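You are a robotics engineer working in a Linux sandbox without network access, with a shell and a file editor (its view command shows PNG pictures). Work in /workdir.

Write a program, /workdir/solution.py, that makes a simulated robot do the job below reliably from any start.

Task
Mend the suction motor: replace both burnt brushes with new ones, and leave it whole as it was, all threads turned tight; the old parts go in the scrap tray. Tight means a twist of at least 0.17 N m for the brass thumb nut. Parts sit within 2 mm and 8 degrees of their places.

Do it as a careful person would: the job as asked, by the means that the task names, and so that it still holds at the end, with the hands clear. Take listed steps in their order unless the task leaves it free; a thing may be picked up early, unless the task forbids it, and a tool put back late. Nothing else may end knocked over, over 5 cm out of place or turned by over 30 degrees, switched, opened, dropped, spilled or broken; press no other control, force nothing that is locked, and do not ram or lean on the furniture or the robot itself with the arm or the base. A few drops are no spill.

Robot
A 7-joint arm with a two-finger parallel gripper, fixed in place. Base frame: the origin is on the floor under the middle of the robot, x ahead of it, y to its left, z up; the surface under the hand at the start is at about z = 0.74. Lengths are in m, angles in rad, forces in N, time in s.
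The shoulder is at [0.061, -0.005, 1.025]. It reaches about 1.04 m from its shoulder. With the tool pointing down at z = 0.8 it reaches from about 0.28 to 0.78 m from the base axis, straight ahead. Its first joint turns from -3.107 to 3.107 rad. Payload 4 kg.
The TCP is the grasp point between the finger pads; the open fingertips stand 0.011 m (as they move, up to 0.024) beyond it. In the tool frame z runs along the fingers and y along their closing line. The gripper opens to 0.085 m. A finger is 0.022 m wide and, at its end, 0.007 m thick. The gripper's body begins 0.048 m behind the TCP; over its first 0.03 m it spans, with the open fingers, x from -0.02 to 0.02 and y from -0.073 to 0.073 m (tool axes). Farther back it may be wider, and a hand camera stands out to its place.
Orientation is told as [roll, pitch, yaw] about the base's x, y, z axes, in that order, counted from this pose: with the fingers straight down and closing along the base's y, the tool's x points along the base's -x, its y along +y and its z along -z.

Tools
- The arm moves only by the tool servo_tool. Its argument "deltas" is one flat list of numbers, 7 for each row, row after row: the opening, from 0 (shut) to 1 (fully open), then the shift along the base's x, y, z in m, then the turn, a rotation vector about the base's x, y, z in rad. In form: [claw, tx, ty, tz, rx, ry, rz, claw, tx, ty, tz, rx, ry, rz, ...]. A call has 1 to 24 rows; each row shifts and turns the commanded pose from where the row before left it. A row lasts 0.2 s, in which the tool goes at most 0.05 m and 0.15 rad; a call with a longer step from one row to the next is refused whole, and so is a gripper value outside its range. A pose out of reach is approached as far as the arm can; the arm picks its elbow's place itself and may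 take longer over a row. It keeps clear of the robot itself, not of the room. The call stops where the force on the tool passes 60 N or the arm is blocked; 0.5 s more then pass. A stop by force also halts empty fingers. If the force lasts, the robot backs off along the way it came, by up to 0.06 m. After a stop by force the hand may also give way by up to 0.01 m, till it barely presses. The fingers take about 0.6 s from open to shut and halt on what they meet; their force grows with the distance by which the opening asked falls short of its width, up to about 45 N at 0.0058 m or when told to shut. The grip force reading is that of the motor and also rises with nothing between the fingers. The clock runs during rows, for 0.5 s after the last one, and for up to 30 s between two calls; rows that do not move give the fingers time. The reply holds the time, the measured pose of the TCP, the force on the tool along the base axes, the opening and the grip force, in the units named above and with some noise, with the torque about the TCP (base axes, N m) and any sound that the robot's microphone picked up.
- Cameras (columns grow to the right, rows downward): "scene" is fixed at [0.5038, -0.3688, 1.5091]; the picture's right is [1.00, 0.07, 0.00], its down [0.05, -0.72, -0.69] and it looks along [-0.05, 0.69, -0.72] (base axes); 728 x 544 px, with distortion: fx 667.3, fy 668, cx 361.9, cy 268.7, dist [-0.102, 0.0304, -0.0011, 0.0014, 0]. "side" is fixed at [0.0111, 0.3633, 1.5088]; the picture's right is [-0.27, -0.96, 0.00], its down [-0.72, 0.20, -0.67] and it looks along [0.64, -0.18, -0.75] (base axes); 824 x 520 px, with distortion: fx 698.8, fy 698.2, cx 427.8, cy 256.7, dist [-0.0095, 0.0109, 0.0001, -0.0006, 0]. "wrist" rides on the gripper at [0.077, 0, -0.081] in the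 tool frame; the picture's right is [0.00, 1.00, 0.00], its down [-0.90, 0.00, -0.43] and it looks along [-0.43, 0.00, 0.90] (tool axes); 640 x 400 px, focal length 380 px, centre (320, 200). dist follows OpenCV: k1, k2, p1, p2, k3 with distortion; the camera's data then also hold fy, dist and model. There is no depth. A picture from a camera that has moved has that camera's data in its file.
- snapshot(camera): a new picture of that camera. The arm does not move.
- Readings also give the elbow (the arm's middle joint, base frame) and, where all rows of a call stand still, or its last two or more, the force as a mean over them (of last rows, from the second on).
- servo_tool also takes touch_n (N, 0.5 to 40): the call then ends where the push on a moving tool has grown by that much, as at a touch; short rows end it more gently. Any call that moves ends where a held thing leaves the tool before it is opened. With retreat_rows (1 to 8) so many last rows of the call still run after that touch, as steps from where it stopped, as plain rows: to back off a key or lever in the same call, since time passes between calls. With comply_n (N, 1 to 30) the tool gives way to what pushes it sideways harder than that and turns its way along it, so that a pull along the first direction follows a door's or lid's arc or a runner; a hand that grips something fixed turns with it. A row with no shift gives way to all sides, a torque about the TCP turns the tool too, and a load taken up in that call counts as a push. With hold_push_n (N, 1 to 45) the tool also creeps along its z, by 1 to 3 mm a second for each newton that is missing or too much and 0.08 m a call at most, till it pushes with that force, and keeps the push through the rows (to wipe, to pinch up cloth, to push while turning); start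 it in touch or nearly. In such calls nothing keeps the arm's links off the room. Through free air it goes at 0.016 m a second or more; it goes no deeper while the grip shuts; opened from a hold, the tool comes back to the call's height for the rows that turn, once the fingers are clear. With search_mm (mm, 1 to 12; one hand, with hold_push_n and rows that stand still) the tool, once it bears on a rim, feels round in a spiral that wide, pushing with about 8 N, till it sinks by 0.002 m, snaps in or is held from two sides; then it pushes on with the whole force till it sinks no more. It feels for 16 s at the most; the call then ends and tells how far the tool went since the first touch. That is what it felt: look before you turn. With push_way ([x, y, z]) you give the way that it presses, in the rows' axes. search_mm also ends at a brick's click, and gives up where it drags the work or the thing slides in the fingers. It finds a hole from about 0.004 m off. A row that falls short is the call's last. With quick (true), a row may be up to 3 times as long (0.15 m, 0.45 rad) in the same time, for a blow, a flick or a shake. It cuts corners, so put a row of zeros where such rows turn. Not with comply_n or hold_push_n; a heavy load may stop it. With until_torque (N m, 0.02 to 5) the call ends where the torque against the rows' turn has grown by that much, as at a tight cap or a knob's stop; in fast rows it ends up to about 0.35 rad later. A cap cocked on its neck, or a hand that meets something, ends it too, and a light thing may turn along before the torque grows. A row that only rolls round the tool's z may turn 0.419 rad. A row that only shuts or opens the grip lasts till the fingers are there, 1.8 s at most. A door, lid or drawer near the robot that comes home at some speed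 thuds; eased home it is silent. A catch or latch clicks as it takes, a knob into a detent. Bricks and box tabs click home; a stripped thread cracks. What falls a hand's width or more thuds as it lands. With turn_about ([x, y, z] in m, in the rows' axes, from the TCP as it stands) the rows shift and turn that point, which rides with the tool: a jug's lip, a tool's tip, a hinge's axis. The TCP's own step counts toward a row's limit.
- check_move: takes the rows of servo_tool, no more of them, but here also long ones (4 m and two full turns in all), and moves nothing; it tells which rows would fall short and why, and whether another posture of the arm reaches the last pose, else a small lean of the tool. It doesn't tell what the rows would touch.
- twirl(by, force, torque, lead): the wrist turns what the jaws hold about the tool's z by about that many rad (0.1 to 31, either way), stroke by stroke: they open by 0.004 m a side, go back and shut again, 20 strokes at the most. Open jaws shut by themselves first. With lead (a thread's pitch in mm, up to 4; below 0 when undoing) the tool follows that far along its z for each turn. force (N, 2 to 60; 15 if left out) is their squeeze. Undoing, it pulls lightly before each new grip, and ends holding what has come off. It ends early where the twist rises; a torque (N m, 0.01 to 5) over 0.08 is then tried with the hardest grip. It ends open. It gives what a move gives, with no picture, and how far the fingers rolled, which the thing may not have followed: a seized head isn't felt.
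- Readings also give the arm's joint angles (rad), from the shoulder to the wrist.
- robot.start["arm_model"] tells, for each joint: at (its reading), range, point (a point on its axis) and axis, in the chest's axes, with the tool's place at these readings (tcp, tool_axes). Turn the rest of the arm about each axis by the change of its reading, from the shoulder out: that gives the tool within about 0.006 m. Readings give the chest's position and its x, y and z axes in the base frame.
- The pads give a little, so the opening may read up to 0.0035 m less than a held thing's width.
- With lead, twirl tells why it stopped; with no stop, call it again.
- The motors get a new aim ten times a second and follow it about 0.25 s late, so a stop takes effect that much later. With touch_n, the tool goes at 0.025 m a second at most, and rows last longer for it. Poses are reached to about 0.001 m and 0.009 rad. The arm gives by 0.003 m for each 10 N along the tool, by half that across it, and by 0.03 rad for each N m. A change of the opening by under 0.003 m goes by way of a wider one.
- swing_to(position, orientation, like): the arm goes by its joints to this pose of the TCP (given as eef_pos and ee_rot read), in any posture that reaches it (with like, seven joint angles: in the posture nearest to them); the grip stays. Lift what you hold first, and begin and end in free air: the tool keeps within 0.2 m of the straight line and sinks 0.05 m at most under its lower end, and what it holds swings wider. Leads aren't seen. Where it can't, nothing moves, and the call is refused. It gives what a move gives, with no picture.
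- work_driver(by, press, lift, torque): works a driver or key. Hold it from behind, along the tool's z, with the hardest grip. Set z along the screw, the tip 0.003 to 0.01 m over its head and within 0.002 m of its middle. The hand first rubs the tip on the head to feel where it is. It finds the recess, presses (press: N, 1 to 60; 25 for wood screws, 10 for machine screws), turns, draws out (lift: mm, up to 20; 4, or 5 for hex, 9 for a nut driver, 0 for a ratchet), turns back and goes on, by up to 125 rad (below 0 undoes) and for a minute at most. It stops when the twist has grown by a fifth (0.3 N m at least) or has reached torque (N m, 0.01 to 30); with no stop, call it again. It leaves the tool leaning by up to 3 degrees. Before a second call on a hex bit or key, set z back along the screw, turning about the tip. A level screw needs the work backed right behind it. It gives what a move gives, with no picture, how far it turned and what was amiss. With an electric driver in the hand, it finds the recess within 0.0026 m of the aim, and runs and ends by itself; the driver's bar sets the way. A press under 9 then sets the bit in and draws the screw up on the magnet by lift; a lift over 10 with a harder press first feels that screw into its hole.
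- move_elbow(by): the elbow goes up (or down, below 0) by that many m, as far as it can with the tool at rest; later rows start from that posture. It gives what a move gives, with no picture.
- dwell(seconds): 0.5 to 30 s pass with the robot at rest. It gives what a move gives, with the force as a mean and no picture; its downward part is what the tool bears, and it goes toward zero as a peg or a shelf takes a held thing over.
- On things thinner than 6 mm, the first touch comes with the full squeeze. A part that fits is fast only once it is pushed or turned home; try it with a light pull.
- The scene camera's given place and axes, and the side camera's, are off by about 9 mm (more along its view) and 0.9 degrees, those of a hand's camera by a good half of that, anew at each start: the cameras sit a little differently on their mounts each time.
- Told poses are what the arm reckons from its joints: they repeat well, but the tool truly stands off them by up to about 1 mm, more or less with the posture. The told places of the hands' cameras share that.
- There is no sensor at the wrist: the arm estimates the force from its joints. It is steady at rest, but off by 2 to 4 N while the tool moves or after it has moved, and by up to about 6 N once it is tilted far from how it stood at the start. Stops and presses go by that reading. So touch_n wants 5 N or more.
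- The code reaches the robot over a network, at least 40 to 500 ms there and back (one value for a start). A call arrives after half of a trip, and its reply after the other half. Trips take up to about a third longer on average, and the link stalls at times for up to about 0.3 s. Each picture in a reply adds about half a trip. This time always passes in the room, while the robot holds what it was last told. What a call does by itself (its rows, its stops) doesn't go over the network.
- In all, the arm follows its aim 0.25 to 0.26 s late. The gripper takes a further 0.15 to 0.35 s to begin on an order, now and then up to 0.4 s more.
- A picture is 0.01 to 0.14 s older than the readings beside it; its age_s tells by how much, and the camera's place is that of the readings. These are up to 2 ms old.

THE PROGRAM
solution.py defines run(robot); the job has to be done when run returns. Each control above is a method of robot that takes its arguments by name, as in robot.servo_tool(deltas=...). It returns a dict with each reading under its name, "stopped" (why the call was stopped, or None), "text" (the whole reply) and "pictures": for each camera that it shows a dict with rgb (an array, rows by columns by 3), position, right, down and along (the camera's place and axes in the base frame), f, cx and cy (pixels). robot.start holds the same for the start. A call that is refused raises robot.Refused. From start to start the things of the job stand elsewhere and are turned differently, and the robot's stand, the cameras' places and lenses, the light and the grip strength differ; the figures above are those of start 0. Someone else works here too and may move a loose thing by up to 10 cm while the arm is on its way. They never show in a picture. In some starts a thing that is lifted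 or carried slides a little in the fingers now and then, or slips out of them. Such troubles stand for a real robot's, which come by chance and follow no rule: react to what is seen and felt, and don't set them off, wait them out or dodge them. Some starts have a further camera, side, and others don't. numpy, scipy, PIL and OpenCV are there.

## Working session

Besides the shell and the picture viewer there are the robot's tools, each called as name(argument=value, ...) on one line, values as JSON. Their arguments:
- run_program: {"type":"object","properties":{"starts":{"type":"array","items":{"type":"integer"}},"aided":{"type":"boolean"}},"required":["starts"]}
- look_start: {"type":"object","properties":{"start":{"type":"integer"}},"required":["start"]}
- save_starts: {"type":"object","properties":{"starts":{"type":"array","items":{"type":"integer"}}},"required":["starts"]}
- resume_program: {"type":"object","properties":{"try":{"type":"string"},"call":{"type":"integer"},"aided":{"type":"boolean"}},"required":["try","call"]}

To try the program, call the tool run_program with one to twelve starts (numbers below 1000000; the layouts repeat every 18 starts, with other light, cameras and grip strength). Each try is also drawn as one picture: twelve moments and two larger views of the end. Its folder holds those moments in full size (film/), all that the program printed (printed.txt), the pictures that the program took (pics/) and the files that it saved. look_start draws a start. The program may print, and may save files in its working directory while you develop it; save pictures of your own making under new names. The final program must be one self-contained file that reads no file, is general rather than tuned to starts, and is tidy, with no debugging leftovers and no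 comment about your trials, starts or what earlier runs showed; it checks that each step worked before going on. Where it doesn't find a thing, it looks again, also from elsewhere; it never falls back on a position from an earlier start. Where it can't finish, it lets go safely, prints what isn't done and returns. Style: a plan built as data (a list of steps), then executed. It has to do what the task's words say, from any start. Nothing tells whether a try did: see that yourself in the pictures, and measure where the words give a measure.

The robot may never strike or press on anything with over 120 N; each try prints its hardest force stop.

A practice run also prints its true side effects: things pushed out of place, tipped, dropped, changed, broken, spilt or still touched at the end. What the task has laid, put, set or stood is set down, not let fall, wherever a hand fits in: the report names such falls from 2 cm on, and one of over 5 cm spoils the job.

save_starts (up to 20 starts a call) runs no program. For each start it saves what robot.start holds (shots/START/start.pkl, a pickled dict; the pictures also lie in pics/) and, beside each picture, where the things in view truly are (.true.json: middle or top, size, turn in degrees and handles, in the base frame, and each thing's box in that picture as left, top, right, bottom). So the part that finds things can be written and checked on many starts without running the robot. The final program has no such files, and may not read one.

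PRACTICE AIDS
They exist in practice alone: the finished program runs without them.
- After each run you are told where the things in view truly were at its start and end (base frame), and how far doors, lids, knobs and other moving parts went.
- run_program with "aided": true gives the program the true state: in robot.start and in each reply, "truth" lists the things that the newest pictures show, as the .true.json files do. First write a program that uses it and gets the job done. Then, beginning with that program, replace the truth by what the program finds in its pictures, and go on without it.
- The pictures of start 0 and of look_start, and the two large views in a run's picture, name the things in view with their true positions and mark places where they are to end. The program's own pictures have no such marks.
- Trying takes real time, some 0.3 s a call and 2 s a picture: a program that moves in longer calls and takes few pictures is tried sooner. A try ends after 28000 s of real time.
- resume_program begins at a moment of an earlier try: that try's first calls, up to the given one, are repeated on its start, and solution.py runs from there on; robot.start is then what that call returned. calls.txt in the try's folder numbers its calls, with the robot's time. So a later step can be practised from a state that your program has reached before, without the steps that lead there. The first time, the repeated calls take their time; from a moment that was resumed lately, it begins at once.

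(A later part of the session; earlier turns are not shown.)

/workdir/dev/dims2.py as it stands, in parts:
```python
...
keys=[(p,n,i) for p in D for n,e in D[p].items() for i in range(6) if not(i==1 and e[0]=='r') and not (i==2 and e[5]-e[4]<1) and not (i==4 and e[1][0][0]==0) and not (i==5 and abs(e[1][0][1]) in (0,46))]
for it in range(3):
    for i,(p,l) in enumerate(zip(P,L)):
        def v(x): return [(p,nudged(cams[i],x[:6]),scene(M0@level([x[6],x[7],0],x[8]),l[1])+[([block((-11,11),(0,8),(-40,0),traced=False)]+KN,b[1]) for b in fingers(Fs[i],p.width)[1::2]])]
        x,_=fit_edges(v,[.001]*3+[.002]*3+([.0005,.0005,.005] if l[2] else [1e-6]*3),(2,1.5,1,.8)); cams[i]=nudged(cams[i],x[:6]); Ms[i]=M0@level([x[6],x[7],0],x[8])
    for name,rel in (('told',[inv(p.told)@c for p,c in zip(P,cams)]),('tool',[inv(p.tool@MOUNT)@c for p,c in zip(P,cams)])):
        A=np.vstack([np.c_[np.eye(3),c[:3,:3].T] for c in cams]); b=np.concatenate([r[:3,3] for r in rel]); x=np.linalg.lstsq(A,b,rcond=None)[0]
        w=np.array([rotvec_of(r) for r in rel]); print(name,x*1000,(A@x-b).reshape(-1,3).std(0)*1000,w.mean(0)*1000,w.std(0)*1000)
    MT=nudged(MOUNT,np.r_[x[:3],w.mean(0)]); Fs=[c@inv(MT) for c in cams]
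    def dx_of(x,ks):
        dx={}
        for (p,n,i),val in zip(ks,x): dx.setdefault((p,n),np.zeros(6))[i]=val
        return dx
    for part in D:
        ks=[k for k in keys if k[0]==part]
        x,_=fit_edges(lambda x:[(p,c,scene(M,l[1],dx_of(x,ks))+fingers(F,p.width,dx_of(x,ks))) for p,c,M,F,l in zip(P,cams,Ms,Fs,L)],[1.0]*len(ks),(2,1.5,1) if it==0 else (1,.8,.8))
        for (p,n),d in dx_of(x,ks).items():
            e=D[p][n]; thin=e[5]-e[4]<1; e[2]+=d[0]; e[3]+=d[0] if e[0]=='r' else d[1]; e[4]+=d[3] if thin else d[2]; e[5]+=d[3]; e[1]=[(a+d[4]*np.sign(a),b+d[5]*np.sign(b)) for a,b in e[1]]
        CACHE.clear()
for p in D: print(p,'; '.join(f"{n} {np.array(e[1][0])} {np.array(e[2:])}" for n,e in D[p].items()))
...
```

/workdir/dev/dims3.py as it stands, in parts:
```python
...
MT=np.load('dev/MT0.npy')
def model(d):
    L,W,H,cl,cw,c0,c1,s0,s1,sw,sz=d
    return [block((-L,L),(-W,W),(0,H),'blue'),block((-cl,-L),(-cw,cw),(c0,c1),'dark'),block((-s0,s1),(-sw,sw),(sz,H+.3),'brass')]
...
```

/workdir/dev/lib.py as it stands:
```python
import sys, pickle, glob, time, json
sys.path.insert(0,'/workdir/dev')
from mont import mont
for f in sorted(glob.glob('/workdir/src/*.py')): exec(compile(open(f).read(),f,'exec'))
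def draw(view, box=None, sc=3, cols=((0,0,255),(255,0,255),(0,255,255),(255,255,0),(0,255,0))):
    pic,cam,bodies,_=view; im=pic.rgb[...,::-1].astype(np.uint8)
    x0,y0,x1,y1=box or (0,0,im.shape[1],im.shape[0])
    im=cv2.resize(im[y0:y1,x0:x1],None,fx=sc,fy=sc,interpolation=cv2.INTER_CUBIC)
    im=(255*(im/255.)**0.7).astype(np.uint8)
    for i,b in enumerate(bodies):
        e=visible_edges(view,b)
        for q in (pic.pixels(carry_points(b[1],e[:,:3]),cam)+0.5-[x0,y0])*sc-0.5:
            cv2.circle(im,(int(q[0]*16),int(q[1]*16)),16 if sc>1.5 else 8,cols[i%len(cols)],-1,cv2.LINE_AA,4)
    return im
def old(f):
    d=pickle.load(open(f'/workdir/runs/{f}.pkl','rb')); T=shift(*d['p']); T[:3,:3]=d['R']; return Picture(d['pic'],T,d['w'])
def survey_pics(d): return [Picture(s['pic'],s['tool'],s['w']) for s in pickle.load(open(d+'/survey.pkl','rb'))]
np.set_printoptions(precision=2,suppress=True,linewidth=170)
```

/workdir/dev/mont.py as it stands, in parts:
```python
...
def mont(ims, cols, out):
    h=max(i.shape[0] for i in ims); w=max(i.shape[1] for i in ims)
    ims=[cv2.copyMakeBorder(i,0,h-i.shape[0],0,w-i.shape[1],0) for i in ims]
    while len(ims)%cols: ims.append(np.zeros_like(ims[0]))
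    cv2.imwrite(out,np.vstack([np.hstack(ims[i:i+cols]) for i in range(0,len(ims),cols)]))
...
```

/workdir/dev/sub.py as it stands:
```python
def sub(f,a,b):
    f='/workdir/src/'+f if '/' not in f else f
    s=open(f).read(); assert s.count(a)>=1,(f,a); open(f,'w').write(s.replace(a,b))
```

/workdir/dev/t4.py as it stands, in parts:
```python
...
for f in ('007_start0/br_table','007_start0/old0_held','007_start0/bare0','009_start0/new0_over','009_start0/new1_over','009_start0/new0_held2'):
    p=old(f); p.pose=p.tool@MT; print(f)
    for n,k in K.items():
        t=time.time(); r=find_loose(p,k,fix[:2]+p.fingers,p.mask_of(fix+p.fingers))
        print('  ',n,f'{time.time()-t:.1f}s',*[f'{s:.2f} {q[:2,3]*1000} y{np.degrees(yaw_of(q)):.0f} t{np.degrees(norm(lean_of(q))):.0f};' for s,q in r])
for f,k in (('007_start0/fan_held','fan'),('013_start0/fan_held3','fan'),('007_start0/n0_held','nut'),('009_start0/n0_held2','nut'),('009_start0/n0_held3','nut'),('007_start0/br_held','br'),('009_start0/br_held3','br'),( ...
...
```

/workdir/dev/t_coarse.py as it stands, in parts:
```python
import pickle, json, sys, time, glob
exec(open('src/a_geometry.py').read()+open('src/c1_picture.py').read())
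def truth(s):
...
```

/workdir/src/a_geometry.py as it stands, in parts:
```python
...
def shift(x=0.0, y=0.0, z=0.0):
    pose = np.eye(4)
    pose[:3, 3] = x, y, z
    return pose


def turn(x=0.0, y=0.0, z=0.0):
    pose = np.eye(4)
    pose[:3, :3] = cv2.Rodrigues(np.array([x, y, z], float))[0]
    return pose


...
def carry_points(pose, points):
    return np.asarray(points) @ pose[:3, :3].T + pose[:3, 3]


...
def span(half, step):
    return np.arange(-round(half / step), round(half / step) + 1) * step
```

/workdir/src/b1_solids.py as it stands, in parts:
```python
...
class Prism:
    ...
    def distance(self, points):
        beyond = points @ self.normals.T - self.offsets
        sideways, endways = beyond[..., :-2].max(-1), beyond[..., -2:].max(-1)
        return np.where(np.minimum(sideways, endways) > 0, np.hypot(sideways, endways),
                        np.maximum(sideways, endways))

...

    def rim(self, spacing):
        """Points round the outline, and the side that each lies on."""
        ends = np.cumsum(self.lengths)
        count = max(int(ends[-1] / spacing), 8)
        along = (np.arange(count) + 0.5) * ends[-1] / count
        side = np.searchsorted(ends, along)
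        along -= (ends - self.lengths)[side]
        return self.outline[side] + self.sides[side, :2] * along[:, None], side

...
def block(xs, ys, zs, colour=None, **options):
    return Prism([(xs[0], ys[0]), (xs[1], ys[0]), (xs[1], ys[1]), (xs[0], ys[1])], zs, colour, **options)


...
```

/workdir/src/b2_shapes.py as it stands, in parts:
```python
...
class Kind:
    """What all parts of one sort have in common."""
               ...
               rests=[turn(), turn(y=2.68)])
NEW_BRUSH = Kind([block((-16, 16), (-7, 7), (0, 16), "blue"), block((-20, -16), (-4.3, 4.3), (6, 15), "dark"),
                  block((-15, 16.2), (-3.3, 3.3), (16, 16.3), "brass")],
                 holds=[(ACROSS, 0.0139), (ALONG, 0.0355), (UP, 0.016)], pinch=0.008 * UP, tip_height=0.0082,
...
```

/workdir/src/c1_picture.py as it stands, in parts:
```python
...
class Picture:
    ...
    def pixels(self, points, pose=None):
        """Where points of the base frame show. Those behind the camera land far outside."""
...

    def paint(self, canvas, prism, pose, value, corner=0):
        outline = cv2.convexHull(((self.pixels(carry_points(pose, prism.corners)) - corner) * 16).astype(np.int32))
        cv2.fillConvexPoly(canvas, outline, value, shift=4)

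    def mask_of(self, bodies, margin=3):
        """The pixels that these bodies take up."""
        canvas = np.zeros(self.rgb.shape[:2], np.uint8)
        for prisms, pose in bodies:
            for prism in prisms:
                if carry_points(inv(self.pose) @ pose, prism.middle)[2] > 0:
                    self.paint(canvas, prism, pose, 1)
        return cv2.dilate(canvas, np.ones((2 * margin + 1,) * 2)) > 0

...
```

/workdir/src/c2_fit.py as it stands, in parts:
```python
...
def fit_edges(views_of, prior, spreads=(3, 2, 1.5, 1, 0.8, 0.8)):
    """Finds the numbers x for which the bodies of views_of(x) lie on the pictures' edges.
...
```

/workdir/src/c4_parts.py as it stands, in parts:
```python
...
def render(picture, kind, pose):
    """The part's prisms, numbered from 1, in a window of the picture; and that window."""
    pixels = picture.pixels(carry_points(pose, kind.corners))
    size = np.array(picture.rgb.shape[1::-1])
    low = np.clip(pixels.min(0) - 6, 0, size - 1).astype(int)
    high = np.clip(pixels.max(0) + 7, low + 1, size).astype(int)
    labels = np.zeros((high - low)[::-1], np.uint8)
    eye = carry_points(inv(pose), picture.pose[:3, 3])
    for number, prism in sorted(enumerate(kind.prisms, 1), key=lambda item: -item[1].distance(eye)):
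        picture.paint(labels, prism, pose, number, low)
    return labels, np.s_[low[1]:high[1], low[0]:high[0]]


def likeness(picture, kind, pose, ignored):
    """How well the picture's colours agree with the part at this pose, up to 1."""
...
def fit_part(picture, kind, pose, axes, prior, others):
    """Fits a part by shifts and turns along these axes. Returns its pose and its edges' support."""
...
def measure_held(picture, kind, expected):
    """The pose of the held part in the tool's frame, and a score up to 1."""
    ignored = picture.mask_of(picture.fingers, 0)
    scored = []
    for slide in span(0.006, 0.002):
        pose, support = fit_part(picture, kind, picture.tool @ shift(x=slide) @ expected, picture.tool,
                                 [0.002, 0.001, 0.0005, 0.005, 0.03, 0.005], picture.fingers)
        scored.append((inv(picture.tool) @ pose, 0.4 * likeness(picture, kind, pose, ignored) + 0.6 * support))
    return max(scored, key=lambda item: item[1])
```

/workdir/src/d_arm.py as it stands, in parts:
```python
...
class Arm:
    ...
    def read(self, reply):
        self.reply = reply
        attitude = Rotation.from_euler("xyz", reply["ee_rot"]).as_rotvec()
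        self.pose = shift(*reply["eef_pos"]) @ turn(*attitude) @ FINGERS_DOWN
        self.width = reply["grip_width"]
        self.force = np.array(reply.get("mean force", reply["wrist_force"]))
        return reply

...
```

View /workdir/dev/v.jpg

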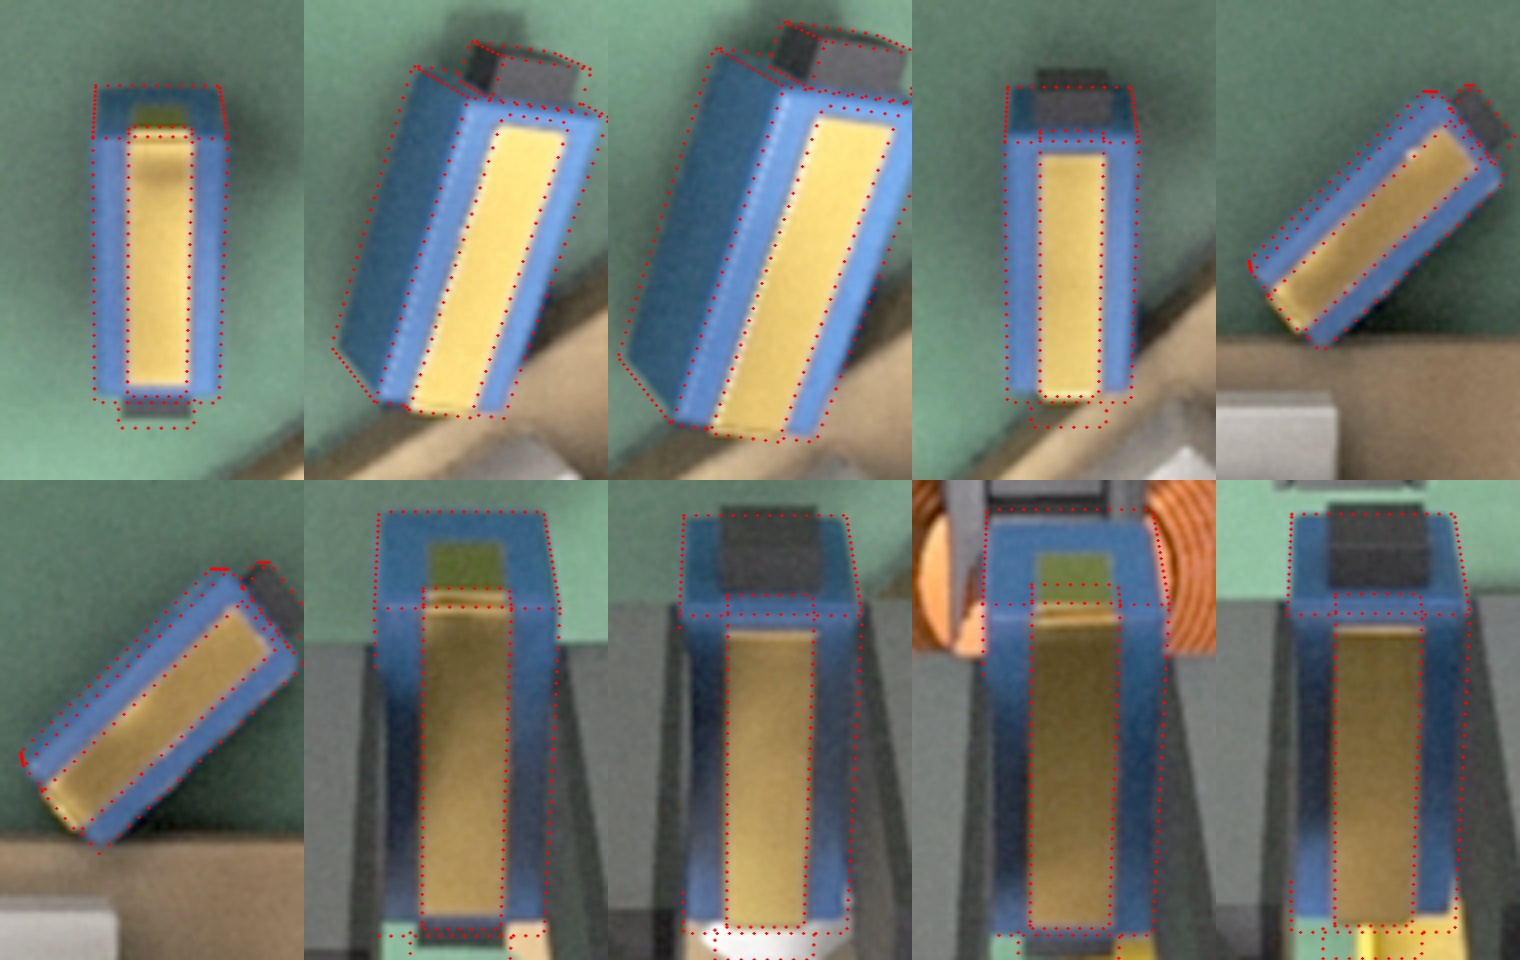

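```bash
cd /workdir; python3 - <<'E'
s=open('dev/dims3.py').read()
s=s[:s.index('def model')]+'''def boxes(d):
    L,W,H,cl,cw,c0,c1,s0,s1,sw,sz,st=d
    return [((-L,L),(-W,W),(0,H),'blue'),((-cl,-L),(-cw,cw),(c0,c1),'dark'),((-s0,s1),(-sw,sw),(H,H+.3),'brass'),((L,s1),(-sw,sw),(sz,H),'brass')]
D=np.array([15.6,6.9,15.9,19.6,4.1,4,12,13.8,16.1,3.2,8.,0])
'''+s[s.index('V=[]'):s.index('ims=[]')]+'''
for it in range(3):
    P=[block(*b) for b in boxes(D)]; k=Kind(P,*[getattr(NEW_BRUSH,a) for a in ('holds','pinch','tip_height','travel','spins','rests')])
    V=[(p,max((fit_part(p,k,T@shift(x=s),shift(),[.003,.003,0.0002,0,0,.1],p.fingers) for s in span(.002,.001)),key=lambda t:t[1]+likeness(p,k,t[0],p.mask_of(p.fingers,0)))[0]) for p,T in V]
    def aff(a,b):
        a=np.array(a[:3])/1000; b=np.array(b[:3])/1000; sc=np.ptp(b,axis=1)/np.ptp(a,axis=1); return shift(*b.mean(1))@np.diag([*sc,1])@shift(*-a.mean(1))
    def views(x): return [(p,p.pose,[([q],T@shift(x[12+2*i],x[13+2*i])@aff(a,b)) for q,a,b in zip(P,boxes(D),boxes(D+x[:12]))],p.fingers) for i,(p,T) in enumerate(V)]
    x,su=fit_edges(views,[.5,.5,.1,.5,.5,1,1,.5,.2,.5,1,0]+[.001]*20,(1.5,1,.8,.7)); D=D+x[:12]; D[8]=max(D[8],D[0]+.3); print(D,np.mean(su,0))
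ims=[]
for p,T in V:
    ig=p.mask_of(p.fingers,0); o=[]
    for h in (0,np.pi):
        Q,s=max((fit_part(p,k,T@turn(z=h)@shift(x=s),shift(),[.003,.003,0.0002,0,0,.1],p.fingers) for s in span(.002,.001)),key=lambda t:t[1]+likeness(p,k,t[0],ig)); o+=[s,likeness(p,k,Q,ig)]
    print(np.array(o))
    c=p.pixels(carry_points(T,k.middle)).astype(int); c=np.clip(c,60,[580,340])
    ims.append(draw((p,p.pose,[(k.prisms,T)],p.fingers),(c[0]-38,c[1]-60,c[0]+38,c[1]+60),3))
mont([ims[i] for i in (0,1,3,6,7,9)],6,'dev/v.jpg')
'''
open('dev/dims3.py','w').write(s)
E
python3 dev/dims3.py
```

```text
[15.62  6.77 15.78 19.79  3.97  5.51 12.66 13.85 16.05  3.41  6.6   0.  ] [0.82 0.76 0.97 0.73]
[15.68  6.74 15.66 19.98  3.96  6.06 13.27 13.91 16.02  3.43  6.11  0.  ] [0.86 0.91 0.99 0.7 ]
[15.71  6.74 15.56 20.02  3.96  6.16 13.29 13.95 16.06  3.43  6.08  0.  ] [0.87 0.91 0.99 0.71]
[0.94 0.76 0.85 0.41]
[0.92 0.58 0.8  0.57]
[0.94 0.6  0.77 0.58]
[0.98 0.42 0.79 0.65]
[0.94 0.46 0.86 0.42]
[0.97 0.49 0.9  0.46]
[0.87 0.78 0.7  0.38]
[0.91 0.43 0.69 0.62]
[0.87 0.82 0.79 0.44]
[0.9  0.47 0.74 0.64]
```

View /workdir/dev/v.jpg

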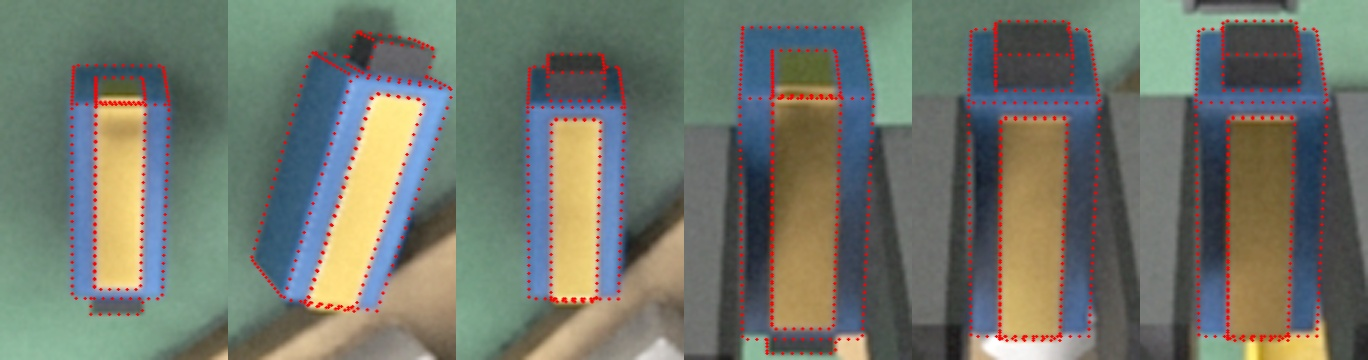

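```bash
cd /workdir; python3 - <<'E'
exec(open('dev/sub.py').read())
sub('b2_shapes.py','''NEW_BRUSH = Kind([block((-16, 16), (-7, 7), (0, 16), "blue"), block((-20, -16), (-4.3, 4.3), (6, 15), "dark"),
                  block((-15, 16.2), (-3.3, 3.3), (16, 16.3), "brass")],''','''NEW_BRUSH = Kind([block((-15.7, 15.7), (-6.75, 6.75), (0, 15.6), "blue"),
                  block((-20, -15.7), (-4, 4), (6.1, 13.3), "dark"),
                  block((-13.95, 16.05), (-3.4, 3.4), (15.6, 15.9), "brass"),
                  block((15.7, 16.05), (-3.4, 3.4), (6.1, 15.6), "brass")],''')
sub('b1_solids.py','''    def rim(self, spacing):''','''    def behind(self, other, eye):
        between = (other.corners @ self.normals.T - self.offsets).min(0).argmax()
        return self.normals[between] @ eye > self.offsets[between]

    def rim(self, spacing):''')
sub('c4_parts.py','''    for number, prism in sorted(enumerate(kind.prisms, 1), key=lambda item: -item[1].distance(eye)):
        picture.paint(labels, prism, pose, number, low)
''','''    for index, prism in enumerate(kind.prisms):
        shape = np.zeros_like(labels)
        picture.paint(shape, prism, pose, low)
        covers = np.array([True] + [other.behind(prism, eye) for other in kind.prisms[:index]])
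        labels[(shape > 0) & covers[labels]] = index + 1
''')
sub('c1_picture.py','def paint(self, canvas, prism, pose, value, corner=0):','def paint(self, canvas, prism, pose, corner=0):')
sub('c1_picture.py','canvas, outline, value, shift=4','canvas, outline, 1, shift=4')
sub('c1_picture.py','self.paint(canvas, prism, pose, 1)','self.paint(canvas, prism, pose)')
sub('c4_parts.py','[0.002, 0.001, 0.0005, 0.005, 0.03, 0.005]','[0.002, 0.001, 0.0004, 0.005, 0.01, 0.005]')
E
sed -i "s/for s,q in r\])/for s,q in r if s>.5])/; s/print('  ',n,f'{time.time()-t:.1f}s',/print('  ',n,end='',/; s/; print(f)$/; print('\\\\n'+f)/" dev/t4.py; python3 dev/t4.py
```

```text
007_start0/br_table
   fan   nut 0.73 [429.76 161.69] y2 t0; 0.92 [463.85 125.78] y3 t0;   br   new   old 0.71 [327.09  67.18] y-134 t0;
007_start0/old0_held
   fan 0.66 [511.89  77.08] y1 t0;   nut 0.87 [430.07 160.  ] y-0 t0; 0.89 [464.47 124.89] y0 t0;   br   new 0.83 [424.3  281.97] y95 t0; 0.83 [482.13 314.41] y-92 t0;   old 0.58 [445.98 -19.53] y-90 t0;
007_start0/bare0
   fan 0.94 [514.44  74.7 ] y-4 t0; 0.51 [841.41 128.41] y-0 t0;   nut 0.85 [429.69 159.72] y-1 t0; 0.89 [464.27 124.76] y1 t0;   br   new   old 0.64 [ 452.57 -109.13] y45 t0;
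009_start0/new0_over
   fan   nut 0.61 [429.27 173.52] y-88 t90;   br   new 0.80 [482.23 314.26] y-92 t0; 0.84 [424.42 281.55] y95 t0;   old
009_start0/new1_over
   fan   nut   br   new 0.73 [482.08 314.81] y-92 t0;   old
009_start0/new0_held2
   fan 0.78 [512.98  75.08] y2 t0; 0.55 [468.93 -41.82] y104 t139;   nut 0.88 [429.71 159.24] y2 t0; 0.90 [464.18 124.06] y-0 t0;   br 0.51 [426.08  48.23] y135 t0; 0.50 [508.1   94.67] y74 t154; 0.54 [474.18 -46.91] y17 t154;   new 0.82 [482.05 313.89] y-92 t0;   old 0.65 [446.68 -20.58] y103 t0;007_start0/fan_held 0.76 0.1s [-0.26 -0.14  0.41] [ 0.02 -0.56  0.  ]
013_start0/fan_held3 0.77 0.1s [-4.85 -0.29  0.28] [-0.1  -0.02 -0.  ]
007_start0/n0_held 0.72 0.1s [ 2.98 -0.4   0.48] [-0.02 -0.85  0.  ]
009_start0/n0_held2 0.89 0.1s [-0.07 -0.09  0.39] [-0.03 -0.13  0.01]
009_start0/n0_held3 0.91 0.1s [-0.   -0.1   0.33] [ 0.02 -0.05  0.01]
007_start0/br_held 0.76 0.3s [ 0.39 -0.14  0.36] [-0.01  0.33 -0.34]
009_start0/br_held3 0.74 0.3s [-0.41 -0.09 -0.12] [-0.04  0.57 -0.17]
009_start0/new0_up 0.72 0.1s [ 1.89 -0.22 -0.23] [-0.08 -0.44  0.16]
009_start0/new0_up 0.85 0.1s [ 0.99 -0.2  -0.17] [-0.11  0.39  0.14]
009_start0/new0_held2 0.72 0.1s [ 1.12 -0.21 -0.07] [0.   0.72 0.01]
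009_start0/new0_held2 0.80 0.1s [ 1.23 -0.22 -0.39] [0.01 0.47 0.02]
009_start0/new1_up 0.84 0.1s [-3.38 -0.2   0.23] [-0.03 -0.26  0.19]
009_start0/new1_up 0.66 0.1s [-5.27 -0.2   0.04] [-0.1   0.14  0.15]
009_start0/new1_held2 0.82 0.1s [-3.35 -0.26  0.03] [-0.03  0.14  0.12]
009_start0/new1_held2 0.68 0.1s [-5.36 -0.24  0.07] [-0.07  0.16  0.17]
```

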